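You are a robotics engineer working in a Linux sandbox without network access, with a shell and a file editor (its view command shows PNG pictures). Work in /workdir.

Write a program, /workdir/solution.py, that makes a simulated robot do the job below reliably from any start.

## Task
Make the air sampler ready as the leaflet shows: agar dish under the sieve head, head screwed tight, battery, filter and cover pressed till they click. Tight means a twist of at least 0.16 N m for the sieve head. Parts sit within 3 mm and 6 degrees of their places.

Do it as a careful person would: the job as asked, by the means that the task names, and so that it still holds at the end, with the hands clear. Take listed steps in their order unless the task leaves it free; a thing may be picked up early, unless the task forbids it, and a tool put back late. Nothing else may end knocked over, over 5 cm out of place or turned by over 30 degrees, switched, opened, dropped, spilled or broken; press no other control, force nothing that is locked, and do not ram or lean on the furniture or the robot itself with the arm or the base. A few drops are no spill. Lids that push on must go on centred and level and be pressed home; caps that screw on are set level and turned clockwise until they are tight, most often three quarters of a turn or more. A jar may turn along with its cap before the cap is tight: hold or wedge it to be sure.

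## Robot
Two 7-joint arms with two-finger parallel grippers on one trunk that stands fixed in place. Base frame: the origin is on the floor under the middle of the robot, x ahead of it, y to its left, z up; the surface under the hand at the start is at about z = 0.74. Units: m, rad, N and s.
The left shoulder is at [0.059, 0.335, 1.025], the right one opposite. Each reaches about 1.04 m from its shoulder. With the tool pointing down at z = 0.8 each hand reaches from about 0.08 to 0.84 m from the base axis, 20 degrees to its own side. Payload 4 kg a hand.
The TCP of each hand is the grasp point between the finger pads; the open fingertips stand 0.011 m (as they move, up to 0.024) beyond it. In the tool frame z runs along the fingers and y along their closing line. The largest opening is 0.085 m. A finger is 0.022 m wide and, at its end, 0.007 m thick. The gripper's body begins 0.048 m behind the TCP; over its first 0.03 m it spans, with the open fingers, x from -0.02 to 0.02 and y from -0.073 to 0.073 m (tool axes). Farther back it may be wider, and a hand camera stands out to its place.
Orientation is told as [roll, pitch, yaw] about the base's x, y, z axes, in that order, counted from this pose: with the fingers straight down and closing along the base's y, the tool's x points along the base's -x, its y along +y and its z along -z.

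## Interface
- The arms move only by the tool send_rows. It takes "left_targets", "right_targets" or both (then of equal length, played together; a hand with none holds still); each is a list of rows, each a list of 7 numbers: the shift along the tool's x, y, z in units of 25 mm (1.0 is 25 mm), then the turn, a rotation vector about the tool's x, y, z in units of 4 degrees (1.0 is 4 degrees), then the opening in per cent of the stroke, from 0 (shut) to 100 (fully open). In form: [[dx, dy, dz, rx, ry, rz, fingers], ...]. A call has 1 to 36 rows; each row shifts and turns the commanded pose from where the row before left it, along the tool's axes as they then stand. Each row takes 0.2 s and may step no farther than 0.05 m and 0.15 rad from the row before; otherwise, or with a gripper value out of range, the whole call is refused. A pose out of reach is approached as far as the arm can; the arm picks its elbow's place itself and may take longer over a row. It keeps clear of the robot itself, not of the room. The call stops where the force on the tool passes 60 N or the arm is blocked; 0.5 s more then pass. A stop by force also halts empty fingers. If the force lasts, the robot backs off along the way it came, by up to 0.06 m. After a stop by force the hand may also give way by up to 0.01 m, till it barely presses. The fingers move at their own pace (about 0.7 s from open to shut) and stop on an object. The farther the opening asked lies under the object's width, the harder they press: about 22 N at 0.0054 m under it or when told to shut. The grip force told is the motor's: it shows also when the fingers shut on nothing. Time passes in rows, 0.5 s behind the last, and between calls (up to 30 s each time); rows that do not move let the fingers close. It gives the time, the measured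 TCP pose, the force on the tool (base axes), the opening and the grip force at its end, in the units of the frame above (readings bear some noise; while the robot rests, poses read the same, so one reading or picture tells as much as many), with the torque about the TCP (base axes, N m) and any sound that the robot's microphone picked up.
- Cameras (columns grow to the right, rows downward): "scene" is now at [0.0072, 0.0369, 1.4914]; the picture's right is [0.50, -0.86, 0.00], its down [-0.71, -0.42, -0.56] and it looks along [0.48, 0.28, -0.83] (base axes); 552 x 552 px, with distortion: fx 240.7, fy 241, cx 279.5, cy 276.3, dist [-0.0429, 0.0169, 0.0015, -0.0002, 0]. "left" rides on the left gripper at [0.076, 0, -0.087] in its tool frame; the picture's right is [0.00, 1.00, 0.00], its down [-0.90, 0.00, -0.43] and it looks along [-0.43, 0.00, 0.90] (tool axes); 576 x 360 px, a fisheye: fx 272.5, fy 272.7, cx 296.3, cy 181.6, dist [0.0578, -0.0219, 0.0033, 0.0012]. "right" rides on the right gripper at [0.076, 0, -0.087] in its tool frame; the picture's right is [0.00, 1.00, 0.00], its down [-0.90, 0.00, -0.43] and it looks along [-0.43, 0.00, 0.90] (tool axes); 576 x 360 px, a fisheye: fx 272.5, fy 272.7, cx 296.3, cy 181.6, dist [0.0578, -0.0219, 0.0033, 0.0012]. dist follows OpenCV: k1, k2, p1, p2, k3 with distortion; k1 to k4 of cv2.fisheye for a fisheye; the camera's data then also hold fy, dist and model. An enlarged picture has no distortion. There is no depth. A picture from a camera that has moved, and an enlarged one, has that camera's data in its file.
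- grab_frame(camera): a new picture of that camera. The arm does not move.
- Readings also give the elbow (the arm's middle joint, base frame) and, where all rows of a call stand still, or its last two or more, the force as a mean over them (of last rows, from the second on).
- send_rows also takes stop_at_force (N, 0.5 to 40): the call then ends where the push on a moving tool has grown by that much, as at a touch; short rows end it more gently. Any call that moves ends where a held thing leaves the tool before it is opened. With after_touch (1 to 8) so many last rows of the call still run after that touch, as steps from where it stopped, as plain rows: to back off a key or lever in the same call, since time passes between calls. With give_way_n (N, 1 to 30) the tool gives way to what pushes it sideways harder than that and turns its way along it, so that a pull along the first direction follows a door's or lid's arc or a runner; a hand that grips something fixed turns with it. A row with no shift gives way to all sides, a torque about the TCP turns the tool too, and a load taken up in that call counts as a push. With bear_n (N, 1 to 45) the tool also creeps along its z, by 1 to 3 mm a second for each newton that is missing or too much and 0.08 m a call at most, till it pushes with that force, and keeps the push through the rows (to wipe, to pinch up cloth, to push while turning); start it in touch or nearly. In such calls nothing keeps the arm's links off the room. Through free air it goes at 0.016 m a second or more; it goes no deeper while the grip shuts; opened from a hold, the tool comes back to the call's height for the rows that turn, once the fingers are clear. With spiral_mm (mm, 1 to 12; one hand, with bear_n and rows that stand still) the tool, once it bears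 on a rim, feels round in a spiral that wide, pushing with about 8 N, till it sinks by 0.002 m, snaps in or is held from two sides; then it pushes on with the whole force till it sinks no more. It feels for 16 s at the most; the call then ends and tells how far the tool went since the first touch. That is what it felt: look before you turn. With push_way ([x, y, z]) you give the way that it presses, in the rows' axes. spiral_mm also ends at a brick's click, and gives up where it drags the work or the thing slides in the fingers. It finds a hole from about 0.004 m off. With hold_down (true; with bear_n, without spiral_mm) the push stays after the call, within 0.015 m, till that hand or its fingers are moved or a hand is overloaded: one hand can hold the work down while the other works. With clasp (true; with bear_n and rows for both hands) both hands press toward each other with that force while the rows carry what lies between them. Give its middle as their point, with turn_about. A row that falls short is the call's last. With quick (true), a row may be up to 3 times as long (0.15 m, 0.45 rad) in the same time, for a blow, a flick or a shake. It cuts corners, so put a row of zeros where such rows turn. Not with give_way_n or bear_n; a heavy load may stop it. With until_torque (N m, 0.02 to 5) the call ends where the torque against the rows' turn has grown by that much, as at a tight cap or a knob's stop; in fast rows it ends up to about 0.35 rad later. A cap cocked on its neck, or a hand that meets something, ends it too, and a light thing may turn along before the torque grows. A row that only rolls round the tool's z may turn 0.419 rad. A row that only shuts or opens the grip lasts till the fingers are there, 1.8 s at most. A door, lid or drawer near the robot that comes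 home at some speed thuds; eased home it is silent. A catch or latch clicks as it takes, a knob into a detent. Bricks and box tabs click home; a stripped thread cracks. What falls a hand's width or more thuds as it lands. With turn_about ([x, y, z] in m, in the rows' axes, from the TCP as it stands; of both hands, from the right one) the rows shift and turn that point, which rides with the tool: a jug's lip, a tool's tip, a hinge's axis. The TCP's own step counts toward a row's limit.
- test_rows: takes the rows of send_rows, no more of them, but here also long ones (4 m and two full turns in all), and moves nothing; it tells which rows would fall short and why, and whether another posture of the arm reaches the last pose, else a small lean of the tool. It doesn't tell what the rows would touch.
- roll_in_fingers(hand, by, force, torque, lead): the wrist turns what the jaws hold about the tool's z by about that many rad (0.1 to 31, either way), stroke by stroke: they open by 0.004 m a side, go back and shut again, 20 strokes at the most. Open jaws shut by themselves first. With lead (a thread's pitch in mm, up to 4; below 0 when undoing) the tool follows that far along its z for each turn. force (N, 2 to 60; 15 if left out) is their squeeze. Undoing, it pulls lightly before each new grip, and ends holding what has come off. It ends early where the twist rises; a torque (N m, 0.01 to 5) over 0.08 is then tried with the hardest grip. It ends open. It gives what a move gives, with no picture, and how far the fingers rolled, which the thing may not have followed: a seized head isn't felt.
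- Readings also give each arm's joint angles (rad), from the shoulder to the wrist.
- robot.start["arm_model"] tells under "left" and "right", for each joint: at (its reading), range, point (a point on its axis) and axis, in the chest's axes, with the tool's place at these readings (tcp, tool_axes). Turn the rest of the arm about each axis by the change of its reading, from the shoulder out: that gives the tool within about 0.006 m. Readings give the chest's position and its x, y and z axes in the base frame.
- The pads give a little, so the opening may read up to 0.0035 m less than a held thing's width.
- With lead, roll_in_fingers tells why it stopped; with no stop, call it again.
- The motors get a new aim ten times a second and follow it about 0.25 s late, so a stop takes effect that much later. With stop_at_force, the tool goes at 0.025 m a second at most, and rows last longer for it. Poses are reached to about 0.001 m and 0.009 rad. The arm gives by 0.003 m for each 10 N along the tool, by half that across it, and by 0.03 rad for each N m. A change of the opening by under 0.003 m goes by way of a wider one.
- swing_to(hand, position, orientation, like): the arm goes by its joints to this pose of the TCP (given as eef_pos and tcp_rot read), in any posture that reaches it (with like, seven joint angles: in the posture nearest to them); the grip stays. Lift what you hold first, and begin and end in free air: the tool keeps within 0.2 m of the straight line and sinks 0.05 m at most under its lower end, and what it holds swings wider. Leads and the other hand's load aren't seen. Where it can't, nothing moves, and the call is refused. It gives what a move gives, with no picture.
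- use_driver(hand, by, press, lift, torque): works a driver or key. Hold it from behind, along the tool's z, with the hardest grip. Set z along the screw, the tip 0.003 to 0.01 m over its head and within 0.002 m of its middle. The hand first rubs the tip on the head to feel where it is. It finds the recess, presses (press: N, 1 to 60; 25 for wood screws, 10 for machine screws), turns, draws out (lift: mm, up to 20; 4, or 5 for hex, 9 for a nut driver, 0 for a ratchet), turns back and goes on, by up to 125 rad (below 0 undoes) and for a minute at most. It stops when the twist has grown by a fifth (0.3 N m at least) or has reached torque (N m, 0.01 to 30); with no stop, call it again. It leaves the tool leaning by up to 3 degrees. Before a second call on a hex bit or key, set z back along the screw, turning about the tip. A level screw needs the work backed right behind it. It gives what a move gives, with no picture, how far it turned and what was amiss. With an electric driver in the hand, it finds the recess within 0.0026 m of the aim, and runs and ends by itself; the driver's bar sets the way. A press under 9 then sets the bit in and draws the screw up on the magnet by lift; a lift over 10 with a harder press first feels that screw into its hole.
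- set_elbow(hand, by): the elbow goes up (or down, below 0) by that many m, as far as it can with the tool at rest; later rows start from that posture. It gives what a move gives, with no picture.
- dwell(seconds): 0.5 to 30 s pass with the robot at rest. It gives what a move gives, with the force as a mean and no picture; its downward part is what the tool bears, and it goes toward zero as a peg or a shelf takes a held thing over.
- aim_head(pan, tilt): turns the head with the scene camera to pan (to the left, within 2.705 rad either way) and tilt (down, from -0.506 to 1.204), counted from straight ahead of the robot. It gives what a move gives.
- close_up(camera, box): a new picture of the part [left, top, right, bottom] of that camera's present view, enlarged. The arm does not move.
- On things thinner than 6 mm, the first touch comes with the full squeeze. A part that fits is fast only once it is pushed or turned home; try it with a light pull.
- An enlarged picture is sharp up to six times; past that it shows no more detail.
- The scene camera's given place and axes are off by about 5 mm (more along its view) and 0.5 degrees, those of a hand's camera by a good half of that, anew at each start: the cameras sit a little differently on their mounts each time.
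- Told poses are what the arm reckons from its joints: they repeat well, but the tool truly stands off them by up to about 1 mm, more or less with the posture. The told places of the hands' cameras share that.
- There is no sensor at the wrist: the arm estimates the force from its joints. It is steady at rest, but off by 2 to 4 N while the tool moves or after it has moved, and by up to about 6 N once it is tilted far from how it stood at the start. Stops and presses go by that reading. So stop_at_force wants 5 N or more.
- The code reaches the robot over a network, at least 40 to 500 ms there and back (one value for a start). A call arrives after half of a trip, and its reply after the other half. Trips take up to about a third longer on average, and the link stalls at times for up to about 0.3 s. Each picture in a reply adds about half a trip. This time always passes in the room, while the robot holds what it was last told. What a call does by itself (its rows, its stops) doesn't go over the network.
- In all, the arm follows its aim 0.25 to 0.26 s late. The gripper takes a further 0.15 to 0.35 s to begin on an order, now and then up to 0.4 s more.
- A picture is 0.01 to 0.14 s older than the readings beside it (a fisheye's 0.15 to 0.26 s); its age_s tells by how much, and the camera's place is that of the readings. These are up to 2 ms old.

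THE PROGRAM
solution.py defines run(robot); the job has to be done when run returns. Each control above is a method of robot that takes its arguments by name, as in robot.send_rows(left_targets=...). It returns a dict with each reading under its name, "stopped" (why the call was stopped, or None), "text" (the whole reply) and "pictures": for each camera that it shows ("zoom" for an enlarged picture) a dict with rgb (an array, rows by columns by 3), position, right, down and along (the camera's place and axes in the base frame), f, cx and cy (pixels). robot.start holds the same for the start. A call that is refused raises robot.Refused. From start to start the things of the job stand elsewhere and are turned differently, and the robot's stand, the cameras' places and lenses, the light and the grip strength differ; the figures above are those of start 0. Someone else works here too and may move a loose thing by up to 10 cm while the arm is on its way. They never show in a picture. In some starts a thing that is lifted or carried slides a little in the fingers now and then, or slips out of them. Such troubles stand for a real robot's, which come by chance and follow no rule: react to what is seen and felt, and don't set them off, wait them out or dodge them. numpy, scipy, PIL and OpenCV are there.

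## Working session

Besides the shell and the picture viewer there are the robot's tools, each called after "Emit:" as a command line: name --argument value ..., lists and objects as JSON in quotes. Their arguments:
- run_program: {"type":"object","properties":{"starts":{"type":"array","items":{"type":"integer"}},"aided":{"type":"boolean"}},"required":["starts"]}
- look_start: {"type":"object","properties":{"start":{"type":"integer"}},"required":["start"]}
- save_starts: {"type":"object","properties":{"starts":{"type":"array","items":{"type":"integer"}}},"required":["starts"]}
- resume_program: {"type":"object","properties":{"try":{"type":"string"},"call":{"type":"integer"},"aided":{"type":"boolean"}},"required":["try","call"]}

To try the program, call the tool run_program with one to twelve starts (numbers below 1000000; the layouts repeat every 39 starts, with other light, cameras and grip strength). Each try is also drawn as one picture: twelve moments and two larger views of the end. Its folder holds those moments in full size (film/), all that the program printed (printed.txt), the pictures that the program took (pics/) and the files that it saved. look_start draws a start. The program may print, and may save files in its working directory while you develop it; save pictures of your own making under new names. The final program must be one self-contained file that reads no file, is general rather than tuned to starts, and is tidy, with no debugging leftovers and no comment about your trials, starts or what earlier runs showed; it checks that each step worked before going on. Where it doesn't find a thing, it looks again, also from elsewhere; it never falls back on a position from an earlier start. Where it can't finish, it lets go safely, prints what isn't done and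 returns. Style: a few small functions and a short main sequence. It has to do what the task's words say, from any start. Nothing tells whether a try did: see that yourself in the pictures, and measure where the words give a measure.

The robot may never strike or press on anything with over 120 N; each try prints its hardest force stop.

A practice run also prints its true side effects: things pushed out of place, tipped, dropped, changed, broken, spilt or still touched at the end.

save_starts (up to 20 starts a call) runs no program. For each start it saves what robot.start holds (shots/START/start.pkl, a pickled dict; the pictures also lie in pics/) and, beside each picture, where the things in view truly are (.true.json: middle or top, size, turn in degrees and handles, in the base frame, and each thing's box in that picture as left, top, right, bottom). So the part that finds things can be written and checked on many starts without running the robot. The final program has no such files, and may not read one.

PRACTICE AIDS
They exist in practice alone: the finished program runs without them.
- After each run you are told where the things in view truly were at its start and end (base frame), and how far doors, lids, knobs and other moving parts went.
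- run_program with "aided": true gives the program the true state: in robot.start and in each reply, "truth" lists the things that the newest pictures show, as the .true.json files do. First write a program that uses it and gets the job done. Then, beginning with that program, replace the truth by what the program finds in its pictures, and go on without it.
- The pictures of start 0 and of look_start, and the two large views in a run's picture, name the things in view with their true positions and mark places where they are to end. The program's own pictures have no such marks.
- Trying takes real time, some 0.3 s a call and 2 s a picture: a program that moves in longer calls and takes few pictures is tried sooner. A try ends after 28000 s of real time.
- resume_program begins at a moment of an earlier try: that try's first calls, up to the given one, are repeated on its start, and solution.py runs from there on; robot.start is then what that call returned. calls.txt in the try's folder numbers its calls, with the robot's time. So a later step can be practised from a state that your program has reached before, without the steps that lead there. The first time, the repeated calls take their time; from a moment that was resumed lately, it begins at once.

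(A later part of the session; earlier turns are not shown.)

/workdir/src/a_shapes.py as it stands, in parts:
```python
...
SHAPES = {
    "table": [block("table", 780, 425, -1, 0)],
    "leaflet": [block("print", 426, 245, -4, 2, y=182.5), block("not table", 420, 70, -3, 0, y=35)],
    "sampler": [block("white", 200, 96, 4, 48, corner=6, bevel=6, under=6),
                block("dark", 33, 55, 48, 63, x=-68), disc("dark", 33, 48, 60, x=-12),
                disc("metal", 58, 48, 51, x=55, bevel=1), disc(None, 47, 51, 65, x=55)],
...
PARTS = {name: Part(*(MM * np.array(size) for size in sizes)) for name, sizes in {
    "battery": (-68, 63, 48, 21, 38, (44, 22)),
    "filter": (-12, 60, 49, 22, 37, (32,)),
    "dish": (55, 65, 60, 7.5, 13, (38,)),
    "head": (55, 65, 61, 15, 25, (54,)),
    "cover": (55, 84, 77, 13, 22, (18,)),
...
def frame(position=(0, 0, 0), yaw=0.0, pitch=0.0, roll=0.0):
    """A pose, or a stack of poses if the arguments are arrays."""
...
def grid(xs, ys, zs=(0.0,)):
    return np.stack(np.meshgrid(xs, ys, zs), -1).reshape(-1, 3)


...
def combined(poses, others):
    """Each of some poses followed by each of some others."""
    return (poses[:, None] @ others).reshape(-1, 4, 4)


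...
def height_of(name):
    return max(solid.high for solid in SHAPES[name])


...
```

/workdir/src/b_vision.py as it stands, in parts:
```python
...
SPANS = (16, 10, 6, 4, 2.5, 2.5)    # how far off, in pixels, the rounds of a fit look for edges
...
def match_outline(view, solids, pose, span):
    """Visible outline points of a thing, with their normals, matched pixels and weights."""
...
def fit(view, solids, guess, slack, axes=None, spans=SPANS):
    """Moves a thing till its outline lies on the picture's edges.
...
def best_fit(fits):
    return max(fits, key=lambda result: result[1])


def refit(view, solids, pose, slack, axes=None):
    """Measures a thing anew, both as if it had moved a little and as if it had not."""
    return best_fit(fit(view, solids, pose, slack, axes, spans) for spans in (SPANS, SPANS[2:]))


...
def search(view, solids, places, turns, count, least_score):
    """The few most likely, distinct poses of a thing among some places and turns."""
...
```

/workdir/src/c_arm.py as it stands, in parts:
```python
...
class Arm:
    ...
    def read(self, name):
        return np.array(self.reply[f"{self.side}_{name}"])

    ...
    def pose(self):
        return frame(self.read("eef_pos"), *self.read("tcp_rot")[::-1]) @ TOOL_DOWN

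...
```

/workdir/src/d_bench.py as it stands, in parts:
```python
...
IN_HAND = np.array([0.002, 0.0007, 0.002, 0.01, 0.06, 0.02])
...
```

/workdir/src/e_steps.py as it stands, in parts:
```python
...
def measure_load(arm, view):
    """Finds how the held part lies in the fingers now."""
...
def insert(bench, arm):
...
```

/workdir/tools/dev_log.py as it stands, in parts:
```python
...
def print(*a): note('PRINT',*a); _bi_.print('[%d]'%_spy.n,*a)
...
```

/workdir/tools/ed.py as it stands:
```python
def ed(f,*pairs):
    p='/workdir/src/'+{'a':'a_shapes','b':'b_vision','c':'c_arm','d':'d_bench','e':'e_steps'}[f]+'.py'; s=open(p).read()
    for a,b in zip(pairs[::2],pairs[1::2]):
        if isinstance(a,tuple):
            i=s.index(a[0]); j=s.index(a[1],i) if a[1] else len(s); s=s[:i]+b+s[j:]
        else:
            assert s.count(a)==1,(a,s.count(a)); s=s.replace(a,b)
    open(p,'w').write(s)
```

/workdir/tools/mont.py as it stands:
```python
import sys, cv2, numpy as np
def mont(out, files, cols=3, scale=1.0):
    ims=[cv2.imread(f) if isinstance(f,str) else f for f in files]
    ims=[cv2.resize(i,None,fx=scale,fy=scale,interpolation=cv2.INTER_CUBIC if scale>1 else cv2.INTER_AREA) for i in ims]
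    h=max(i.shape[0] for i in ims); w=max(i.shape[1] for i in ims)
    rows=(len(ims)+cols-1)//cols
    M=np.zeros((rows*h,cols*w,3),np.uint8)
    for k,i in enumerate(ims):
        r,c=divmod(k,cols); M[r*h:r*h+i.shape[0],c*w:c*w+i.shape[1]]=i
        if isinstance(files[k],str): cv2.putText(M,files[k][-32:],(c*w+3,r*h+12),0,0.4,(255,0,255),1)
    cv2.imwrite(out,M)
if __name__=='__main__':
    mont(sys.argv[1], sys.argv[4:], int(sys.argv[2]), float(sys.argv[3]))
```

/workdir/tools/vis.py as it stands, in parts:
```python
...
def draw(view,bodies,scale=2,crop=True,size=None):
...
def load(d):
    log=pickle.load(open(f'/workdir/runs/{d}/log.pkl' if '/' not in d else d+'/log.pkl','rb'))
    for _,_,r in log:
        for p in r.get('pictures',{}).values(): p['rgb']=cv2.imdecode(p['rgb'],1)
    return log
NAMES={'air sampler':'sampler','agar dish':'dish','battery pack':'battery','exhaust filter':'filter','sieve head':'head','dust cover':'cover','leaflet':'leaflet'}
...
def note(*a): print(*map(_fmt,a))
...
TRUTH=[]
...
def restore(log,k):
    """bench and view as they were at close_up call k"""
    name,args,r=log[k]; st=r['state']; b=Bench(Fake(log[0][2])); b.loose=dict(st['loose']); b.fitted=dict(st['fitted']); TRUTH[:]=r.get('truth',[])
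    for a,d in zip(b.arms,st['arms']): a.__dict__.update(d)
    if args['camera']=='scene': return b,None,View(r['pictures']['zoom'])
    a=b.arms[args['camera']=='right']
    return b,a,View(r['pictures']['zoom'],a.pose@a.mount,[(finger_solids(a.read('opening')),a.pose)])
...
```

```bash
cd /workdir && for s in 39 43 44 47 51 52; do echo == $s; grep -v "   step\|travel\|calibrate" runs/024_start$s/notes.txt | cut -c1-170 | grep -B4 "no longer" | grep -v "^--"; done; grep -v "   step\|travel\|calibrate" runs/024_start52/notes.txt | cut -c1-190 | grep -B24 -A32 "did not enter"; python3 tools/t_screw.py 024_39 024_41 024_42 024_43 024_44 024_47 024_50 024_51 024_52 | sed 's/.*z9.0/.../' | grep -v "^024" | cut -c1-330
```

```text
== 39
[41 80]   sighting filter 0.8552 0.6429 <333.8 550.9 789.0 | 0.2 -0.0 0.0> MISS [-1.2  2.9  0.5] tilt 0
[41 80] plan take the filter 0.08082 left <335.3 547.5 785.7 | 110.0 -0.0 -0.0> 0.032
[43 83]   local filter 0.03814 <335.5 548.0 740.0 | -0.0 0.0 0.0> MISS [34.5 61.   4.5] tilt 64
[43 83]   sighting filter 0.853 0.5306 <320.2 519.5 740.0 | -0.2 0.0 -0.0> MISS [19.2 32.5  4.5] tilt 64
[43 83] PRINT Trouble: the filter is no longer where it was
== 43
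[159 345]   local cover 0.9024 <423.8 -170.9 740.0 | -1.0 -0.0 0.0> MISS [-1.2  1.1  0.5] tilt 0
[159 345] plan take the cover 0.8104 left <423.8 -171.0 777.6 | 169.0 0.0 -0.0> 0.018
[161 349]   local cover 0.0266 <424.0 -171.6 740.0 | -0.9 -0.0 0.0> MISS [ 51.  -25.6   0.5] tilt 0
[161 349]   sighting cover 0.7098 0.9826 <373.9 -145.8 740.0 | 0.1 -0.0 -0.0> MISS [0.9 0.2 0.5] tilt 0
[161 349] PRINT Trouble: the cover is no longer where it was
== 44
[82 172]   sighting cover 0.9428 0.7087 <483.7 120.2 740.0 | 2.2 -0.0 0.0> MISS [-2.3 -0.8  0.5] tilt 0
[82 172] plan take the head 0.08456 left <518.2 233.2 775.5 | 122.4 0.0 -0.1> 0.054
[84 175]   local head 0.08814 <516.3 230.9 740.1 | 2.5 -0.1 0.0> MISS [-11.7 -61.1   0.2] tilt 0
[84 175]   sighting head 0.8403 0.7464 <526.4 281.7 740.0 | 0.3 -0.0 -0.0> MISS [ -1.6 -10.3   0.1] tilt 0
[84 175] PRINT Trouble: the head is no longer where it was
== 47
[43 105]   local filter 0.8256 <790.7 65.0 740.0 | -0.0 0.0 0.0> MISS [-0.3 -0.   0.5] tilt 0
[43 105] plan take the filter 0.9358 left <786.4 66.5 788.1 | 160.0 22.0 -0.0> 0.032
[45 107]   sighting filter 0.9107 0.7222 <872.6 95.8 755.9 | -166.2 90.0 -5.8> MISS [-0.5 -0.4 -0.1] tilt 90
[45 107]   sighting filter 0.6722 0.5443 <816.4 75.9 755.9 | -163.1 90.0 177.3> MISS [-10.6  -3.9  -0.2] tilt 90
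[45 107] PRINT Trouble: the filter is no longer where it was
== 51
[39 73]   sighting filter 0.7677 0.7745 <492.3 544.8 740.0 | -0.2 0.0 -0.0> MISS [ 0.3 -0.2  0.5] tilt 0
[39 73]   sighting filter 0.8259 0.6923 <489.5 541.9 789.0 | 0.1 -0.0 -0.0> MISS [-2.5 -3.1  0.5] tilt 0
[39 73] plan take the filter 0.06902 left <492.3 544.9 785.7 | -120.4 0.0 0.0> 0.032
[41 75]   sighting filter 0.7798 0.8927 <458.1 585.1 740.1 | -0.6 -0.0 -0.0> MISS [ 8.1 -8.9  0.6] tilt 0
[41 75] PRINT Trouble: the filter is no longer where it was
== 52
[105 230]   local cover 0.9487 <453.0 -66.5 740.0 | -0.2 -0.0 0.0> MISS [1.  1.5 0.5] tilt 0
[105 230] plan take the head 0.09888 left <507.6 22.4 775.4 | 169.7 -0.0 0.0> 0.054
[107 234]   local head 0.08251 <507.7 23.1 740.1 | -0.1 0.0 -0.0> MISS [ -2.3 -49.9   0.2] tilt 0
[107 234]   sighting head 0.8682 0.7704 <509.4 67.2 740.1 | 0.0 0.0 0.0> MISS [-0.6 -5.8  0.2] tilt 0
[107 234] PRINT Trouble: the head is no longer where it was
[44 97] plan take the filter 0.5058 left <657.8 212.0 787.0 | 70.0 8.0 -0.0> 0.032
[46 101]   local leaflet 0.8636 <683.5 -31.0 740.0 | -134.4 -0.0 68.0> 
[46 101]   local sampler 0.8343 <693.6 104.1 740.7 | -144.3 0.1 -0.0> MISS [-0.4  0.   1.2] tilt 0
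[46 101]   local filter 0.75 <657.8 210.2 740.0 | 0.1 -0.0 0.0> MISS [-0.2  0.2  0.5] tilt 0
[46 101]   sighting filter 0.7672 0.75 <657.8 210.2 740.0 | 0.0 -0.0 0.0> MISS [-0.2  0.2  0.5] tilt 0
[46 101]   sighting filter 0.8773 0.6198 <658.3 213.3 789.0 | -0.1 -0.0 -0.0> MISS [0.3 3.3 0.5] tilt 0
[46 101] plan take the filter 0.4264 left <658.2 211.5 787.0 | 70.1 8.0 -0.0> 0.032
[48 104]   local filter 0.8289 <657.7 210.6 739.9 | -0.3 -0.0 0.0> MISS [-0.3  0.6  0.4] tilt 0
[49 108] at <657.8 211.6 786.8 | 70.0 8.0 0.0> [-0.41 -0.29 -0.09]
[50 110] gripped 0.0316 21.1
[51 112] plan put the filter in 0.1415 left <702.3 111.2 837.0 | 166.0 8.1 -0.2>
[53 115]   local leaflet 0.9048 <685.0 -27.8 740.0 | -135.0 -0.0 68.0> 
[53 115]   local sampler 0.883 <694.6 104.7 740.7 | -144.1 0.1 0.0> MISS [0.6 0.7 1.2] tilt 0
[53 115]   local cover 0.8 <454.4 -65.8 740.0 | -0.0 -0.0 0.0> MISS [2.4 2.2 0.5] tilt 0
[53 115] plan put the filter in 0.03741 left <703.2 111.8 837.0 | 166.2 8.1 -0.2>
[54 115]   load 0.8137 <700.5 111.3 855.9 | 95.5 -0.5 1.7> MISS [-0.7  1.1 -1.6] tilt 0 slid <-0.8 0.1 1.2 | -0.0 -1.8 0.0>
[54 115] plan put the filter in 0.03755 left <703.8 111.7 838.3 | 166.2 9.9 -0.2>
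[57 121]   load 0.825 <704.4 111.6 805.7 | 95.9 -0.3 -0.1> MISS [-0.6  1.4 -1.8] tilt 2 slid <-0.2 0.0 0.3 | 0.0 0.1 0.0>
[57 121]   local sampler 0.8967 <694.4 104.4 740.7 | -144.1 0.2 0.1> MISS [0.2 0.4 1.2] tilt 0
[57 121] plan put the filter in 0.0265 left <703.4 111.4 838.6 | 166.2 10.0 -0.2>
[57 121] correction [ -0.61   0.03 -15.95]
[58 125]    .. send_rows {'stop_at_force': 7} stopped in row 9 (left hand): the force on the tool changed by as much as was asked; the commanded pose now li None [-0.3, -0.4, 1.2] [-0.1, -0.
[58 125] down 0.05735 [-0.91  0.23 -8.35] [-0.3 -0.4  1.2]
[59 142] spiral 0.05615 [-2.11  0.73 -7.15] [-0.1  2.5  9.3]
[59 142] PRINT Trouble: the filter did not enter its seat
[62 146] plan set the filter down 0.506 left <328.7 -101.4 788.9 | 160.3 9.8 -0.1>
[64 150]   local dish 0.8889 <355.1 0.4 740.0 | -0.1 -0.0 0.0> MISS [1.1 0.4 0.6] tilt 0
[64 150]   local head 0.7674 <508.1 22.8 740.0 | 0.0 0.0 -0.0> MISS [1.1 1.8 0.1] tilt 0
[64 150]   local cover 0.8351 <453.7 -66.2 740.0 | -0.2 -0.0 0.0> MISS [1.7 1.8 0.5] tilt 0
[64 150] plan set the filter down 0.481 left <328.7 -101.4 788.9 | 160.3 9.8 -0.1>
[66 156] set down [-0.28  0.66 -0.51] [ 0.   0.5 -1.1]
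[68 159] plan take the filter 0.3505 left <327.4 -100.4 786.5 | 160.3 8.4 0.2> 0.032
[70 161]   local filter 0.732 <331.5 -102.1 739.5 | 90.0 0.3 -0.3> MISS [ 0.4  0.1 -1. ] tilt 0
[70 161]   sighting filter 0.8149 0.7629 <331.4 -101.8 740.0 | 0.1 0.0 0.0> MISS [ 0.4  0.2 -0.5] tilt 0
[70 161]   sighting filter 0.8588 0.6364 <329.1 -100.2 789.0 | 0.2 0.0 -0.0> MISS [-2.   1.8 -0.5] tilt 0
[70 161]   local dish 0.9041 <354.8 0.3 740.0 | -0.0 0.0 0.0> MISS [0.8 0.3 0.6] tilt 0
[70 161]   local head 0.8 <507.7 22.1 740.0 | -0.0 0.0 -0.0> MISS [0.7 1.1 0.1] tilt 0
[70 161]   local cover 0.85 <453.0 -66.7 740.0 | -0.2 -0.0 0.0> MISS [1.  1.3 0.5] tilt 0
[70 161] plan take the filter 0.3417 left <329.9 -101.3 786.5 | 160.1 8.4 0.2> 0.032
[72 164]   local filter 0.8384 <331.5 -102.0 739.5 | 89.9 0.3 -0.2> MISS [ 0.4  0.2 -1. ] tilt 0
[73 168] at <329.6 -101.0 785.9 | 160.1 8.7 0.1> [-0.43  0.24 -0.56]
[74 170] gripped 0.0316 21.0
[75 172] plan put the filter in 0.05812 left <702.0 111.7 836.6 | 166.0 8.6 -0.2>
[77 176]   local leaflet 0.9048 <684.6 -27.7 740.0 | -135.0 -0.0 68.0> 
[77 176]   local sampler 0.8559 <694.1 104.2 740.5 | -144.2 0.2 0.1> MISS [-0.1  0.1  1. ] tilt 0
[77 176]   local cover 0.8333 <454.1 -66.3 740.0 | 0.1 -0.0 0.0> MISS [2.1 1.7 0.5] tilt 0
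[77 176] plan put the filter in 0.0336 left <701.7 111.5 836.3 | 166.0 8.6 -0.2>
[78 176]   load 0.8354 <702.7 109.4 854.6 | 95.4 -0.2 0.1> MISS [-1.2  0.3 -1.9] tilt 1 slid <-1.4 0.0 -0.0 | 0.1 -0.2 0.2>
[78 176] plan put the filter in 0.04794 left <703.1 111.2 836.5 | 166.1 8.8 -0.0>
[81 181]   load 0.8154 <701.9 112.1 805.6 | 96.0 -0.3 1.3> MISS [-1.5  1.1 -1.9] tilt 0 slid <-0.4 -0.0 0.5 | 0.0 -1.5 0.1>
[81 181]   local sampler 0.9007 <694.2 104.8 740.5 | -144.1 0.3 0.1> MISS [0.1 0.7 1. ] tilt 0
[81 181] plan put the filter in 0.05598 left <703.4 111.7 837.1 | 166.2 10.3 0.0>
[81 181] correction [  0.42  -0.29 -16.06]
[82 187] down 0.04857 [0.52 0.01 0.44] [-2.4  0.4 -1.3]
[83 189]    .. send_rows {'stop_at_force': 22} None snap [-7.2, 2.0, 15.1] [-0.4, 0.7, 0.8]
[83 189] pressed 0.04727 [-7.2  2.  15.1]
[86 192]   local sampler 0.8191 <694.6 104.8 740.4 | -144.2 0.3 0.2> MISS [0.4 0.8 0.9] tilt 0
... tw0.05 s0 F[-3 -1  3]] [-18 z8.0 tw0.06 s0 F[-3 -1  1]] -14:0.13 -10:0.19 -7:0.32 -3:0.27 0:0.17 0:0.27 0:0.24 0:0.23 0:0.38 [0 z8.0 tw0.22 s0 F[-1 -1  3]] 0:0.21 0:0.16 0:0.15 0:0.5 [0 z8.0 tw0.3 s0 F[-2  1  2]]
... tw-0.09 s0 F[2 1 4]] [-17 z8.0 tw0.06 s0 F[0 0 3]] -13:0.32 -10:0.25 -6:0.47 -2:0.36 0:0.56 [0 z8.0 tw0.62 s0 F[ 2 -2  0]] 0:0.49 [0 z8.0 tw0.51 s0 F[3 1 1]]
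... tw0.08 s0 F[-3 -4  4]] [-14 z8.0 tw0.38 s0 F[-1 -4  3]] -11:0.26 -7:0.02 -3:0.06 1:0.51 1:0.25 1:0.16 0:0.1 0:-0.11 1:0.17 1:0.62 [0 z8.0 tw0.63 s0 F[ 2 -6  1]] 1:0.37 [0 z8.0 tw0.36 s0 F[2 0 4]]
... tw0.06 s0 F[-1  1  3]] [-17 z8.0 tw0.04 s0 F[1 0 2]] -13:0.17 -9:0.3 -8:-0.09 -7:0.22 -3:0.28 0:0.41 [0 z8.0 tw0.38 s0 F[-2  0  0]] 0:0.33 [0 z8.0 tw0.28 s0 F[ 0 -1 -1]]
... tw-0.02 s1 F[0 0 0]] [-15 z8.0 tw0.15 s1 F[0 0 1]] -12:0.13 -8:0.23 -4:0.24 0:0.36 1:0.58 [1 z8.0 tw0.5 s0 F[ 0 -1  0]] 1:0.32 1:0.12 1:0.5 [1 z8.0 tw0.55 s0 F[ 1 -4  0]]
... tw0.08 s0 F[-1 -3  2]] [-15 z8.0 tw0.34 s0 F[-2 -2  4]] -11:0.29 -7:0.3 -4:0.36 0:0.29 1:0.71 [1 z8.0 tw0.86 s0 F[ 2  0 -1]] 1:0.28 1:0.14 1:-0.01 1:0.12 1:0.5 [1 z8.0 tw0.69 s0 F[-3  1  1]]
... tw0.03 s0 F[-3  1  4]] [-16 z8.0 tw0.09 s0 F[-1  2  3]] -12:0.21 -8:0.31 -4:0.43 -1:0.22 1:0.09 1:0.52 [1 z8.0 tw0.75 s0 F[ 2  3 -1]] 1:0.95 [1 z8.0 tw0.97 s0 F[0 4 4]]
... tw-0.04 s0 F[-1  0  3]] [-15 z8.0 tw0.09 s0 F[-1 -1  0]] -11:0.26 -8:0.23 -4:0.27 0:0.53 0:0.48 [0 z8.0 tw0.55 s0 F[0 3 0]] 0:0.39 [0 z8.0 tw0.44 s0 F[-1  0  0]]
... tw-0.1 s0 F[1 0 1]] [-15 z8.0 tw0.12 s0 F[ 0 -1  3]] -12:0.33 -8:0.47 -4:0.41 0:0.51 0:0.42 [0 z8.0 tw0.2 s0 F[1 1 1]] 0:0.17 0:0.55 [0 z8.0 tw0.48 s0 F[ 0 -1  3]] 0:0.24 0:0.53 [0 z8.0 tw0.48 s0 F[0 2 2]]
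```

```bash
cd /workdir && cat > tools/t_load.py <<'EOF'
import sys; sys.path.insert(0,'tools')
from vis import *
import glob,os,re
from multiprocessing import Pool
def one(d):
    log=load(d); out=[]; first=None
    ks=[int(m) for m in re.findall(r'\[(\d+) \d+\]   load',open(f'runs/{d}/notes.txt').read())]
    for k in ks:
        b,a,v=restore(log,k); n=a.load
        if first is None or k-first[0]>4: first=(k,a.grip)
        grip=first[1]
        t=[t for t in TRUTH if NAMES.get(t['name'])==n]
        if not t: continue
        t=t[0]; res=[]
        for slack in (IN_HAND,IN_HAND*[1,1,1,1,.05,1],IN_HAND*[.3,1,.1,.3,.05,1],IN_HAND*1e-3):
            p,s=refit(v,SHAPES[n],a.pose@grip,slack,a.pose)
            e=(p[:3,3]+height_of(n)/2*p[:3,2]-t['centre'])*1e3
            res+=[s,np.hypot(*e[:2]),e[2],np.degrees(np.arccos(p[2,2]))-t['tilt']]
        out.append((d,k,n,*res))
    return out
runs=[os.path.basename(x) for p in sys.argv[1:] for x in sorted(glob.glob(f'runs/{p}*'))]
with Pool(2) as P: rows=sum(P.map(one,runs),[])
for n in PARTS:
    A=np.array([r[3:] for r in rows if r[2]==n]); print(n,len(A)); print(np.percentile(np.abs(A),[50,90],axis=0))
for r in rows:
    if abs(r[6])>1.2 or abs(r[10])>1.2: print(*r[:3],np.round(r[3:],2))
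EOF
time python3 tools/t_load.py 015 021 024 2>&1 | tail -90; grep -c spiral\  runs/02[14]*/notes.txt | tr '\n' ' '
```

```text
battery 52
[[0.96 0.52 0.45 0.4  0.95 0.51 0.37 0.31 0.96 0.52 0.31 0.3  0.91 0.63 0.33 0.28]
 [0.99 1.08 2.16 1.06 0.99 1.09 3.6  0.74 0.99 1.06 4.63 0.7  0.99 1.1  4.75 0.89]]
filter 50
[[0.82 1.22 0.91 0.79 0.82 0.84 0.6  0.36 0.77 0.58 0.43 0.36 0.7  0.61 0.38 0.34]
 [0.89 1.79 1.77 1.82 0.88 1.3  1.39 0.59 0.87 1.11 1.15 0.56 0.85 1.2  1.14 0.57]]
dish 48
[[0.94 0.51 0.26 0.31 0.94 0.55 0.36 0.3  0.95 0.56 0.4  0.29 0.86 0.53 0.43 0.26]
 [0.99 1.16 0.8  0.56 0.99 1.15 0.92 0.58 0.98 1.17 1.26 0.58 0.96 1.12 1.42 0.62]]
head 48
[[0.74 0.71 0.31 0.29 0.73 0.63 0.34 0.28 0.73 0.67 0.39 0.29 0.67 0.72 0.4  0.27]
 [0.76 1.05 0.78 0.54 0.76 0.98 0.73 0.44 0.75 1.05 0.84 0.42 0.75 1.2  0.87 0.43]]
cover 49
[[0.98 0.67 0.82 0.7  0.98 0.67 0.63 0.26 0.98 0.58 0.46 0.25 0.97 0.59 0.44 0.28]
 [0.99 1.33 1.67 0.89 0.99 1.32 1.45 0.48 0.99 1.26 1.19 0.5  0.99 1.16 1.12 0.53]]
015_start1 48 filter [ 0.69  1.27 -1.25 -1.84  0.77  0.31 -0.44 -0.55  0.76  0.42 -0.16 -0.54  0.64  0.48 -0.1  -0.53]
015_start3 27 battery [0.62 0.3  2.28 4.2  0.52 0.63 5.8  0.21 0.41 0.41 6.1  0.16 0.24 0.82 6.32 0.16]
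015_start3 30 battery [ 0.56  0.19  2.61  3.8   0.51  0.68  5.98 -0.2   0.4   0.45  6.27 -0.23  0.22  0.89  6.5  -0.2 ]
015_start7 51 battery [ 0.89  1.19  1.22 -0.49  0.7   1.57  1.11 -1.67  0.8   1.53  2.53 -1.61  0.53  0.81  2.79 -1.66]
015_start7 54 battery [0.87 1.18 0.76 0.14 0.74 1.09 0.77 1.65 0.81 1.43 2.06 1.65 0.54 1.34 2.32 1.68]
015_start7 69 filter [ 0.89  1.03 -0.09  1.64  0.87  0.19  0.48  0.42  0.87  0.13  0.71  0.43  0.46  0.68  0.89  0.45]
015_start7 72 filter [ 0.86  1.39 -1.3  -1.71  0.88  0.6  -0.73  0.06  0.87  0.5  -0.48  0.06  0.5   0.3  -0.27  0.07]
021_start12 50 filter [ 0.76  1.9  -1.76 -1.5   0.88  0.6  -0.86 -0.16  0.85  0.49 -0.7  -0.16  0.87  0.5  -0.67 -0.16]
021_start15 51 filter [ 0.83  1.   -0.52  1.35  0.8   1.08 -1.29  0.23  0.85  0.93 -0.07  0.26  0.85  1.03 -0.03  0.26]
021_start15 54 filter [ 0.85  1.2  -1.09 -1.82  0.81  1.29 -1.86 -0.47  0.86  0.8  -0.48 -0.45  0.88  0.84 -0.44 -0.45]
021_start16 52 filter [ 0.87  1.71 -0.95  2.12  0.88  0.57 -0.45  0.18  0.86  0.25  0.24  0.22  0.67  0.51  0.31  0.22]
021_start16 55 filter [ 0.84  1.88 -0.91 -1.68  0.88  0.74 -0.44  0.07  0.85  0.55  0.25  0.07  0.69  0.81  0.3   0.08]
021_start17 103 filter [ 0.86  1.07 -2.04  1.82  0.82  0.23 -1.43  0.48  0.82  0.32 -0.8   0.44  0.82  0.2  -0.76  0.43]
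021_start17 106 filter [ 0.86  1.22 -1.29 -1.35  0.82  0.27 -0.59  0.41  0.8   0.08  0.11  0.4   0.77  0.16  0.16  0.4 ]
021_start18 117 filter [ 0.76  0.63 -0.81 -0.34  0.7   1.02 -1.13 -1.38  0.6   1.04 -0.69 -0.87  0.44  1.55 -0.09 -0.56]
021_start19 71 filter [ 0.9   1.53 -1.3   1.67  0.88  0.85 -0.92  0.19  0.9   0.98 -1.41  0.22  0.77  0.65 -1.39  0.18]
021_start19 74 filter [ 0.89  1.05 -0.2  -1.61  0.91  0.83  0.18 -0.28  0.9   0.78 -0.33 -0.29  0.77  0.72 -0.3  -0.27]
021_start46 51 filter [ 0.86  2.08 -0.88  1.49  0.86  1.5  -0.5   0.27  0.87  1.29  0.44  0.24  0.73  1.29  0.48  0.24]
021_start46 54 filter [ 0.88  1.45 -1.97 -1.81  0.86  0.71 -1.55 -0.15  0.81  0.47 -0.55 -0.15  0.71  0.55 -0.52 -0.14]
021_start56 47 filter [ 0.85  1.84 -1.64  1.85  0.88  1.25 -1.09  0.47  0.52  1.27  2.11  0.47  0.45  1.09  2.13  0.46]
021_start56 50 filter [ 0.87  1.55 -1.16 -1.92  0.88  0.71 -0.6  -0.59  0.57  0.85  2.65 -0.6   0.47  0.62  2.68 -0.59]
024_start41 154 cover [0.97 1.18 1.36 1.22 0.97 1.13 0.98 0.41 0.95 0.85 0.35 0.36 0.95 0.56 0.26 0.38]
024_start42 159 cover [0.98 0.45 1.42 1.39 0.99 0.45 1.19 0.66 0.98 0.61 0.67 0.63 0.97 0.92 0.58 0.63]
024_start43 33 battery [ 0.56  1.03  5.61 -1.53  0.44  0.43  7.27 -3.35  0.42  0.44  7.97 -3.43  0.37  1.54  7.67 -3.45]
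024_start43 36 battery [0.58 2.19 6.13 0.83 0.45 1.78 7.47 3.3  0.45 2.08 8.29 3.3  0.39 0.51 8.08 3.31]
024_start43 51 filter [ 0.92  1.93 -1.11  1.57  0.92  1.14 -0.71  0.41  0.93  0.94 -0.07  0.43  0.86  0.65  0.08  0.45]
024_start44 29 battery [0.73 0.45 2.27 3.37 0.56 0.36 4.23 0.07 0.5  0.59 5.37 0.05 0.21 0.32 5.44 0.07]
024_start44 32 battery [ 0.8   0.42  1.67 -3.42  0.63  0.24  3.78  0.06  0.55  1.    4.73  0.08  0.26  0.5   4.85  0.06]
024_start52 54 filter [ 0.81  1.34 -1.61  1.77  0.83  0.91 -1.08  0.13  0.83  0.95 -0.34  0.13  0.79  1.04 -0.29  0.11]
024_start52 57 filter [ 0.77  1.46 -1.46 -1.48  0.79  1.26 -1.12 -0.23  0.83  1.26 -0.2  -0.22  0.8   1.35 -0.15 -0.23]
024_start52 81 filter [ 0.76  1.78 -1.81  1.4   0.85  0.99 -1.31  0.42  0.36  1.03 -1.12  0.52  0.3   0.9  -1.11  0.5 ]
runs/021_start12/notes.txt:1 runs/021_start14/notes.txt:1 runs/021_start15/notes.txt:0 runs/021_start16/notes.txt:1 runs/021_start17/notes.txt:2 runs/021_start18/notes.txt:2 runs/021_start19/notes.txt:1 runs/021_start40/notes.txt:1 runs/021_start46/notes.txt:1 runs/021_start56/notes.txt:1 runs/024_start39/notes.txt:0 runs/024_start41/notes.txt:1 runs/024_start42/notes.txt:1 runs/024_start43/notes.txt:1 runs/024_start44/notes.txt:2 runs/024_start45/notes.txt:0 runs/024_start47/notes.txt:0 runs/024_start48/notes.txt:0 runs/024_start49/notes.txt:0 runs/024_start50/notes.txt:1 runs/024_start51/notes.txt:0 runs/024_start52/notes.txt:1 
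real	0m50.548s
user	1m30.623s
sys	0m1.207s
```

```bash
cd /workdir && python3 - <<'EOF'
import re,glob
for f in sorted(glob.glob('runs/01[5-9]*/notes.txt')+glob.glob('runs/02*/notes.txt')):
    L=open(f).read().split('\n')
    for i,l in enumerate(L):
        m=re.search(r'load .* slid <(\S+) (\S+) (\S+) \| (\S+) (\S+) (\S+)>',l)
        if m:
            v=list(map(float,m.groups()))
            if max(map(abs,v[:3]))>2.5 or abs(v[4])>2.5: print(f[5:-10],l[:170]); print('      ',[x for x in L[i+1:i+4] if '  load' in x][:1])
EOF
grep -h -B12 "\] spiral" runs/02[14]*/notes.txt | grep "plan put\|spiral \|down " | cut -c1-100 | awk '/plan put/{n=$6} /down/{d=$4} /\] spiral/{print n,d,$0}'
```

```text
015_start3 [27 53]   load 0.9389 <287.2 353.3 852.8 | -31.4 0.7 -0.2> MISS [-0.5  0.2  0.2] tilt 0 slid <2.1 0.0 5.9 | -0.1 -0.9 -0.1>
       ['[30 58]   load 0.9345 <286.6 353.2 809.1 | -31.7 0.2 0.1> MISS [-0.4  0.1  0.5] tilt 1 slid <0.2 -0.0 -0.2 | -0.0 -0.1 0.0>']
016_start13 [115 246]   load 0.5656 <710.3 109.5 866.1 | -64.8 -7.4 8.8> MISS [-2.5  0.7  0.1] tilt 8 slid <1.3 0.0 0.7 | -0.0 -11.7 -0.0>
       ['[118 255]   load 0.6516 <701.8 110.9 805.1 | -54.0 0.4 -0.7> MISS [-1.9 -0.  -0.4] tilt 3 slid <-0.2 0.1 0.4 | -0.1 1.0 -0.0>']
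020_start17 [124 482]   load 0.7351 <711.5 103.3 860.6 | 141.5 1.7 -2.1> MISS [-0.3 -0.8 -0.3] tilt 3 slid <-1.4 0.0 7.1 | 0.0 2.8 -0.0>
       ['[127 487]   load 0.7527 <711.7 102.1 811.9 | 132.0 0.2 -0.0> MISS [0.6 0.1 1. ] tilt 0 slid <0.0 0.0 -0.0 | 0.0 0.1 0.0>']
021_start17 [231 466]   load 0.9112 <788.4 161.8 858.9 | 142.3 5.8 -2.2> MISS [-1.   0.3  2.3] tilt 0 slid <-5.2 0.0 4.0 | -0.0 6.3 -0.0>
       []
021_start56 [47 93]   load 0.8287 <676.7 44.7 853.0 | -48.7 0.9 -1.3> MISS [-1.6  0.7 -1.6] tilt 0 slid <-0.9 -0.1 3.6 | -0.0 -1.2 0.0>
       ['[50 98]   load 0.9007 <679.1 44.5 805.8 | -48.0 0.0 -0.2> MISS [-1.8 -0.5 -1.7] tilt 2 slid <-0.3 -0.1 0.6 | -0.0 -0.5 -0.0>']
024_start43 [33 76]   load 0.9412 <642.5 -64.7 850.7 | 111.6 3.4 -0.3> MISS [-0.2  1.6 -1. ] tilt 4 slid <-3.5 -0.1 8.2 | -0.1 3.6 -0.2>
       ['[36 82]   load 0.9652 <642.5 -66.1 808.0 | 111.6 0.3 0.2> MISS [-0.5  0.1 -0.6] tilt 0 slid <-0.0 -0.0 0.0 | -0.0 0.0 -0.0>']
024_start44 [29 62]   load 0.7965 <405.1 216.1 850.1 | 87.5 5.7 0.0> MISS [-0.8  4.6 -4.7] tilt 0 slid <-6.5 0.7 10.2 | -0.3 5.7 -0.1>
       ['[32 69]   load 0.8076 <405.8 212.3 809.0 | 87.2 -0.2 -0.2> MISS [-0.3  5.2 -4.6] tilt 6 slid <0.0 0.2 -0.1 | -0.0 0.2 0.0>']
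024_start51 [92 162]   load 0.7701 <399.6 322.1 863.5 | -5.6 -0.1 0.4> MISS [-0.5  1.   0.7] tilt 0 slid <0.5 -0.0 4.3 | 0.0 0.4 0.0>
       ['[95 168]   load 0.7981 <399.8 322.0 810.8 | -5.7 -0.1 -0.0> MISS [-0.2 -0.  -0.1] tilt 0 slid <-0.1 -0.0 0.1 | -0.0 -0.1 -0.1>']
filter 0.05636 [52 119] spiral 0.04646 [1.53 0.71 2.54] [ 1.9 -0.2 -1.8]
filter 0.05586 [52 107] spiral 0.04686 [-0.94  0.49  2.14] [-1.  -1.4  0.7]
filter 0.05668 [57 142] spiral 0.04719 [ 0.58 -0.3   1.81] [-0.4  0.1  0.7]
battery 0.05583 [86 186] spiral 0.05285 [ 0.84  1.09 -4.72] [0.5 0.9 0.5]
filter 0.05681 [108 233] spiral 0.04705 [ 0.55 -0.42  2.  ] [1.2 2.2 2.8]
battery 0.0565 [34 78] spiral 0.04891 [ 0.15  0.72 -0.9 ] [1.6 0.3 1.7]
filter 0.05704 [119 274] spiral 0.04712 [ 1.12 -3.25  1.93] [ 0.8  0.4 -1.1]
filter 0.05709 [76 166] spiral 0.04742 [ 1.18 -0.43  1.61] [-0.6 -2.3 -1.2]
battery 0.05654 [34 76] spiral 0.05224 [-0.28  0.59 -4.24] [ 0.8 -1.2  0.1]
filter 0.05589 [56 131] spiral 0.0471 [0.34 0.07 1.9 ] [-1.7  0.6  0.8]
filter 0.05579 [52 104] spiral 0.04699 [0.69 0.27 2.01] [ 0.3  0.  -0.6]
filter 0.05609 [52 95] spiral 0.04659 [0.36 0.86 2.42] [-1.4  0.5  0.2]
battery 0.05603 [34 72] spiral 0.05174 [-0.21  0.42 -3.73] [ 1.1 -1.3  3.2]
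filter 0.05719 [56 117] spiral 0.04761 [ 0.53 -0.56  1.42] [-0.8  0.   0.4]
battery 0.05659 [34 78] spiral 0.04952 [ 0.96 -2.61 -1.46] [-0.1  2.   0.4]
filter 0.05652 [60 128] spiral 0.0467 [ 0.31 -1.88  2.29] [-0.2 -0.2  0.7]
filter 0.05623 [52 107] spiral 0.04562 [-0.71  1.72  3.48] [ 2.6 -2.3  0.6]
filter 0.05735 [59 142] spiral 0.05615 [-2.11  0.73 -7.15] [-0.1  2.5  9.3]
```

```bash
cd /workdir && python3 - <<'EOF'
import sys; sys.path.insert(0,'tools')
from ed import ed
ed('d','IN_HAND = np.array([0.002, 0.0007, 0.002, 0.01, 0.06, 0.02])\n','SLID = np.array([0.002, 0.0007, 0.002, 0.01, 0.004, 0.02])\nSWUNG = np.array([0.002, 0.0007, 0.002, 0.01, 0.06, 0.02])\n')
ed('e',('def measure_load','    note("  load"'),'''def measure_load(arm, view):
    """Finds how the held part lies in the fingers now: as it did, unless slid or swung fits better."""
    tool, solids = arm.pose, SHAPES[arm.load]
    slides = frame(grid([-0.003, 0, 0.003], [0], np.arange(0, 0.013, 0.003)))
    swings = combined(slides[::2], frame(pitch=np.array([-0.25, 0, 0.25])))
    pose, support = refit(view, solids, tool @ arm.grip, SLID, tool)
    for changes, slack in ((slides, SLID), (swings, SWUNG)):
        if support < 0.85:
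            other, backing = best_fit(fit(view, solids, guess, slack, tool) for guess in tool @ changes @ arm.grip)
            if backing > support + 0.06:
                pose, support = other, backing
''')
EOF
cat > tools/t_load.py <<'EOF'
import sys,os; sys.path.insert(0,'tools')
os.environ['OMP_NUM_THREADS']='1'; os.environ['OPENBLAS_NUM_THREADS']='1'
import vis; from vis import *
import glob,re,time
from multiprocessing import Pool
S=[]
vis.note=lambda *a:S.append(a[1])
def one(d):
    log=load(d); out=[]; last=None
    ks=[int(m) for m in re.findall(r'\[(\d+) \d+\]   load',open(f'runs/{d}/notes.txt').read())]
    for k in ks:
        b,a,v=restore(log,k); n=a.load
        if last is not None and k-last[0]<=4: a.grip=last[1]
        t=[t for t in TRUTH if NAMES.get(t['name'])==n]
        if not t: continue
        t=t[0]; t0=time.process_time(); vis.measure_load(a,v); p=a.pose@a.grip; last=(k,a.grip)
        e=(p[:3,3]+height_of(n)/2*p[:3,2]-t['centre'])*1e3
        out.append((d,k,n,S[-1],np.hypot(*e[:2]),e[2],np.degrees(np.arccos(p[2,2]))-t['tilt'],time.process_time()-t0))
    return out
runs=[os.path.basename(x) for p in sys.argv[1:] for x in sorted(glob.glob(f'runs/{p}*'))]
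with Pool(2) as P: rows=sum(P.map(one,runs,1),[])
for n in PARTS:
    A=np.array([r[3:] for r in rows if r[2]==n]); print(n,len(A),*np.percentile(np.abs(A),[50,90],axis=0))
for r in rows:
    if abs(r[6])>1.2 or r[4]>1.7 or abs(r[5])>2: print(*r[:3],np.round(r[3:],2))
EOF
time python3 tools/t_load.py 015 016 020 021 024 2>&1 | tail -60
```

```text
battery 60 [0.97 0.53 0.38 0.3  0.11] [0.99 1.1  1.05 0.73 0.21]
filter 58 [0.83 0.85 0.69 0.35 2.35] [0.9  1.66 1.96 3.24 2.65]
dish 54 [0.94 0.52 0.27 0.29 0.06] [0.99 1.13 0.9  0.58 0.07]
head 52 [0.73 0.62 0.34 0.27 1.82] [0.76 1.08 0.75 0.47 1.96]
cover 53 [0.98 0.67 0.67 0.26 0.04] [0.99 1.33 1.34 0.48 0.05]
015_start10 27 battery [ 0.99  1.7  -0.4   0.25  0.11]
015_start3 45 filter [ 0.76  1.74 -2.06  0.08  2.58]
015_start7 51 battery [ 0.93  8.15 -0.41 14.24  2.43]
015_start7 54 battery [ 0.92  6.84 -0.47 17.79  0.09]
015_start7 190 cover [ 0.99  1.37  2.07 -0.26  0.04]
016_start13 115 filter [ 0.51  0.74 -1.67 -7.78  2.34]
016_start13 118 filter [ 0.53  0.33 -2.93  8.5   2.26]
020_start17 124 head [ 0.68  1.96 -1.86 -2.97  1.92]
021_start15 51 filter [ 0.95  6.08 -2.3  14.77  2.35]
021_start15 54 filter [ 0.93  6.47 -2.99 11.33  0.09]
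021_start17 103 filter [ 0.89  7.8  -3.91 17.72  2.42]
021_start17 106 filter [ 0.94  8.04 -3.84 13.68  0.09]
021_start18 117 filter [ 0.73  0.99 -1.1  -1.3   2.34]
024_start43 33 battery [ 0.91 10.02 -1.4  14.36  2.59]
024_start47 59 filter [ 0.75  1.84 -0.38 -0.34  2.74]
real	2m3.061s
user	3m52.258s
sys	0m1.442s
```

```bash
cd /workdir && cat > tmp/v1.py <<'EOF'
import sys; sys.path.insert(0,'tools')
from vis import *
ims=[]
for d,k in (('021_start15',51),('016_start13',115),('024_start43',33),('015_start7',51)):
    log=load(d); b,a,v=restore(log,k); col=[]
    for i in range(2):
        im=draw(v,[(SHAPES[a.load],a.pose@a.grip)],scale=2,crop=False)[350:900,350:800]; col.append(im); 
        if i==0: measure_load(a,v)
    ims.append(np.vstack(col))
cv2.imwrite('tmp/o.png',np.hstack(ims))
EOF
python3 tmp/v1.py
```

```text
  load 0.947 <510.9 -149.7 858.0 | 2.4 14.6 2.3> MISS [-5.9  1.6 -2.3] tilt 0 slid <-0.8 0.2 2.1 | 0.0 -14.9 -0.0>
  load 0.506 <707.2 110.2 863.8 | -64.2 0.1 -0.2> MISS [-0.7  0.2 -1.7] tilt 8 slid <-2.3 -0.0 4.2 | -0.1 0.0 0.0>
  load 0.909 <635.9 -48.1 851.5 | 111.8 -18.4 -0.5> MISS [-3.4  9.4 -1.4] tilt 4 slid <-4.5 0.0 8.5 | -0.1 -18.1 0.0>
  load 0.926 <599.8 -154.8 857.3 | 90.6 -16.2 -0.4> MISS [ 0.6  8.1 -0.4] tilt 2 slid <-3.0 0.1 2.3 | 0.1 -16.1 -0.1>
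```

View /workdir/tmp/o.png

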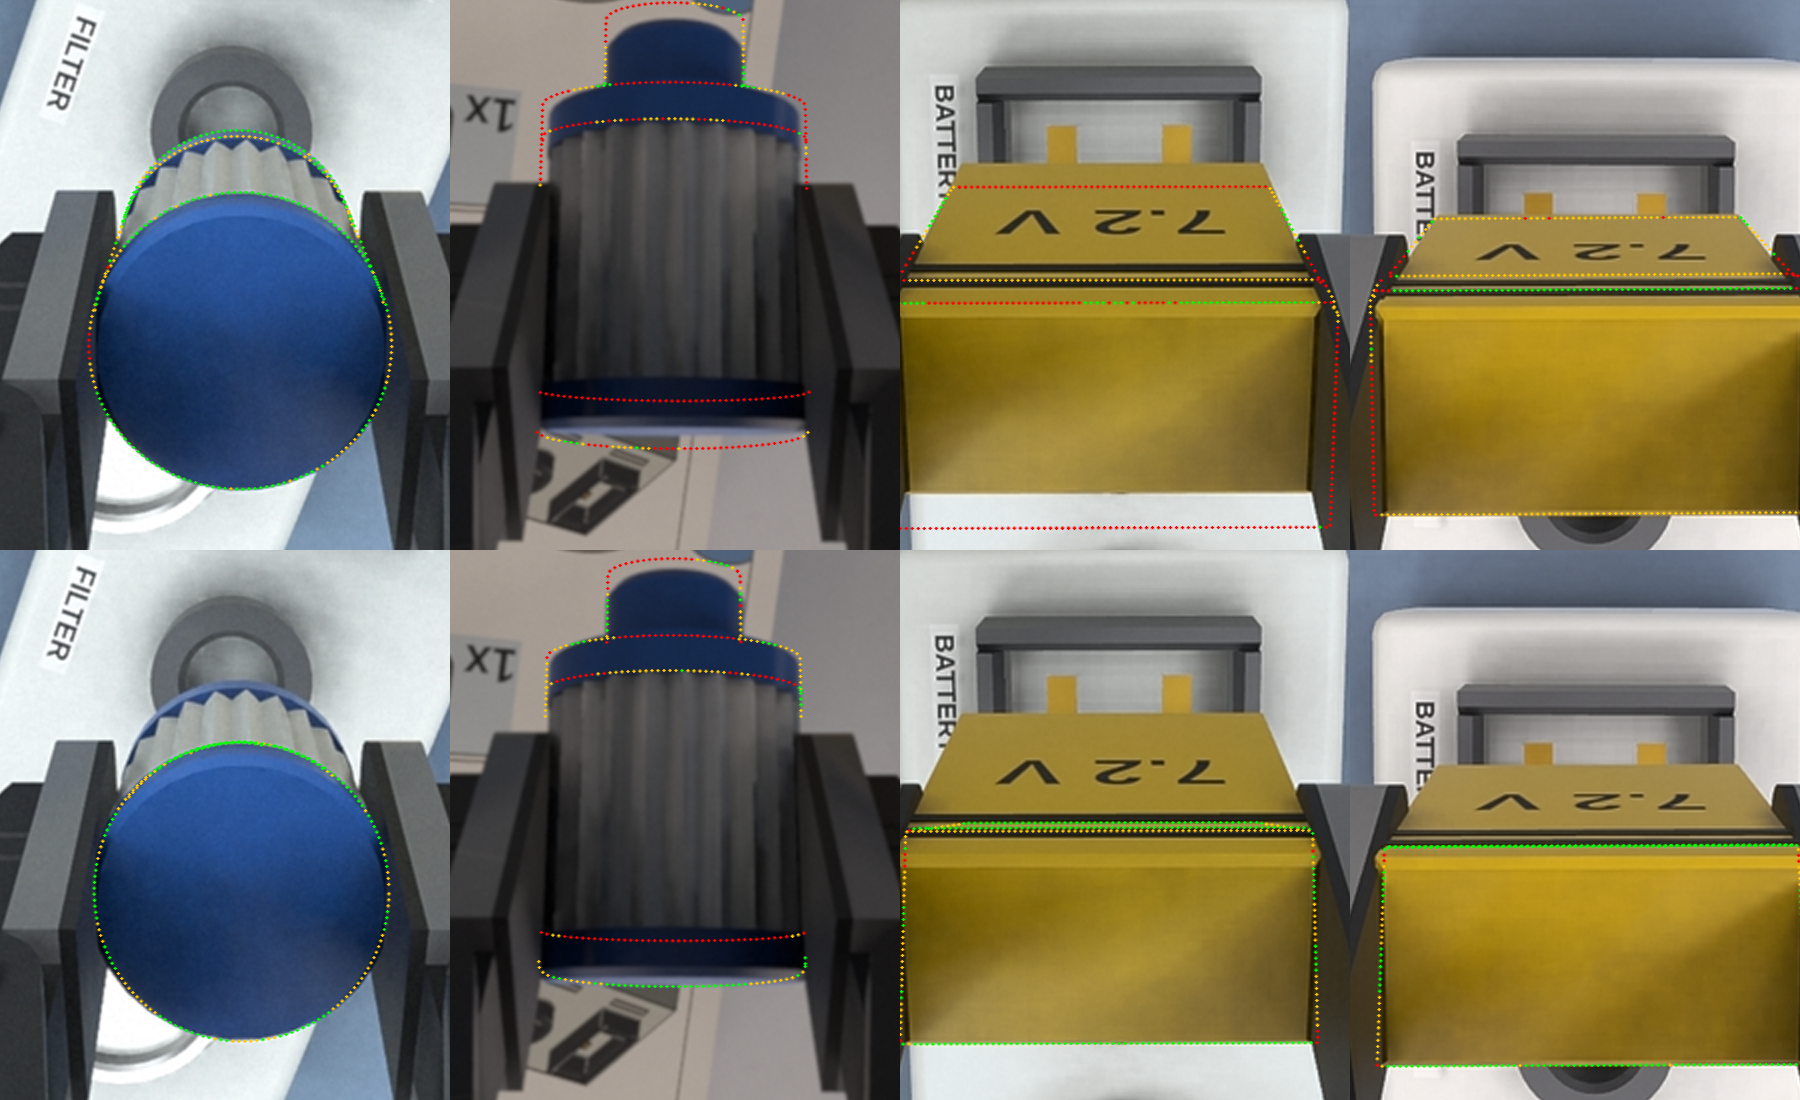

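```bash
cd /workdir && python3 - <<'EOF'
import sys; sys.path.insert(0,'tools')
from ed import ed
ed('e',('def measure_load','    note("  load"'),'''def measure_load(arm, view):
    """Finds how the held part lies in the fingers now: as it did, unless slid or swung fits better."""
    def borne_out(result):
        return result[1] * len(match_outline(view, solids, result[0], SPANS[-1])[0])

    tool, solids = arm.pose, SHAPES[arm.load]
    slides = frame(grid([-0.004, 0, 0.004], [0], np.arange(0, 0.013, 0.003)))
    swings = combined(slides[1::2], frame(pitch=np.array([-0.2, 0, 0.2])))
    pose, support = refit(view, solids, tool @ arm.grip, SLID, tool)
    for changes, slack in ((slides, SLID), (swings, SWUNG)):
        if support < 0.85:
            other = max((fit(view, solids, guess, slack, tool) for guess in tool @ changes @ arm.grip), key=borne_out)
            if other[1] > support + 0.06 and borne_out(other) > borne_out((pose, support)):
                pose, support = other
''')
EOF
time python3 tools/t_load.py 015 016 020 021 024 2>&1 | tail -60
```

```text
battery 60 [0.96 0.52 0.36 0.31 0.11] [0.99 1.1  0.99 0.68 0.12]
filter 58 [0.83 0.87 0.71 0.36 2.57] [0.88 1.56 1.48 0.94 2.82]
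dish 54 [0.94 0.52 0.27 0.29 0.06] [0.99 1.15 0.9  0.59 0.07]
head 52 [0.73 0.65 0.33 0.25 1.94] [0.76 0.95 0.75 0.43 2.05]
cover 53 [0.98 0.67 0.67 0.26 0.04] [0.99 1.33 1.34 0.48 0.05]
015_start10 27 battery [ 0.99  1.7  -0.4   0.25  0.11]
015_start7 51 battery [ 0.93  7.03 -0.27 11.64  2.59]
015_start7 54 battery [ 0.92  5.75 -0.39 15.2   0.1 ]
015_start7 190 cover [ 0.99  1.37  2.07 -0.26  0.05]
016_start13 115 filter [ 0.61  2.86 -0.14  1.48  2.5 ]
016_start13 118 filter [ 0.67  4.16 -1.6  -1.11  2.48]
021_start15 54 filter [ 0.85  1.22 -1.19 -1.97  2.61]
021_start18 117 filter [ 0.73  0.99 -1.1  -1.3   2.67]
021_start19 53 battery [0.95 0.51 2.2  0.39 2.88]
021_start46 72 dish [ 0.86  1.98 -2.59  1.2   1.81]
024_start50 47 filter [ 0.88  3.22 -3.03  8.51  2.69]
024_start50 50 filter [ 0.84  2.56 -3.43  8.19  2.65]
real	2m11.107s
user	4m8.680s
sys	0m1.565s
```

```bash
cd /workdir && python3 - <<'EOF'
import sys; sys.path.insert(0,'tools')
from ed import ed
ed('e',('    swings = combined(slides[1::2]','    note("  load"'),'''    swings = combined(slides[1::2], frame(pitch=np.array([-0.2, 0.2])))
    pose, support = refit(view, solids, tool @ arm.grip, SLID, tool)
    for changes, slack, good_enough in ((slides, SLID, 0.85), (slides, SWUNG, 0.78), (swings, SWUNG, 0.6)):
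        if support < good_enough:
            other = max((fit(view, solids, guess, slack, tool) for guess in tool @ changes @ arm.grip), key=borne_out)
            if other[1] > support + 0.05 and borne_out(other) > 1.1 * borne_out((pose, support)):
                pose, support = other
''')
EOF
time python3 tools/t_load.py 015 016 020 021 024 2>&1 | tail -60
```

```text
battery 60 [0.96 0.53 0.38 0.3  0.11] [0.99 1.09 0.99 0.62 0.12]
filter 58 [0.82 0.85 0.69 0.35 1.15] [0.88 1.51 1.5  0.59 2.26]
dish 54 [0.94 0.52 0.27 0.29 0.06] [0.99 1.13 0.9  0.58 0.07]
head 52 [0.73 0.66 0.33 0.27 1.63] [0.76 0.95 0.75 0.43 1.74]
cover 53 [0.98 0.67 0.67 0.26 0.04] [0.99 1.33 1.34 0.48 0.05]
015_start10 27 battery [ 0.99  1.7  -0.4   0.25  0.11]
015_start7 190 cover [ 0.99  1.37  2.07 -0.26  0.04]
016_start13 115 filter [ 0.59  7.1  -2.35 -6.26  3.07]
016_start13 118 filter [ 0.52  6.83 -4.39  6.55  3.02]
021_start15 54 filter [ 0.77  1.46 -2.18 -0.52  2.22]
021_start18 117 filter [ 0.73  0.99 -1.1  -1.3   2.22]
real	1m41.054s
user	3m10.603s
sys	0m1.426s
```

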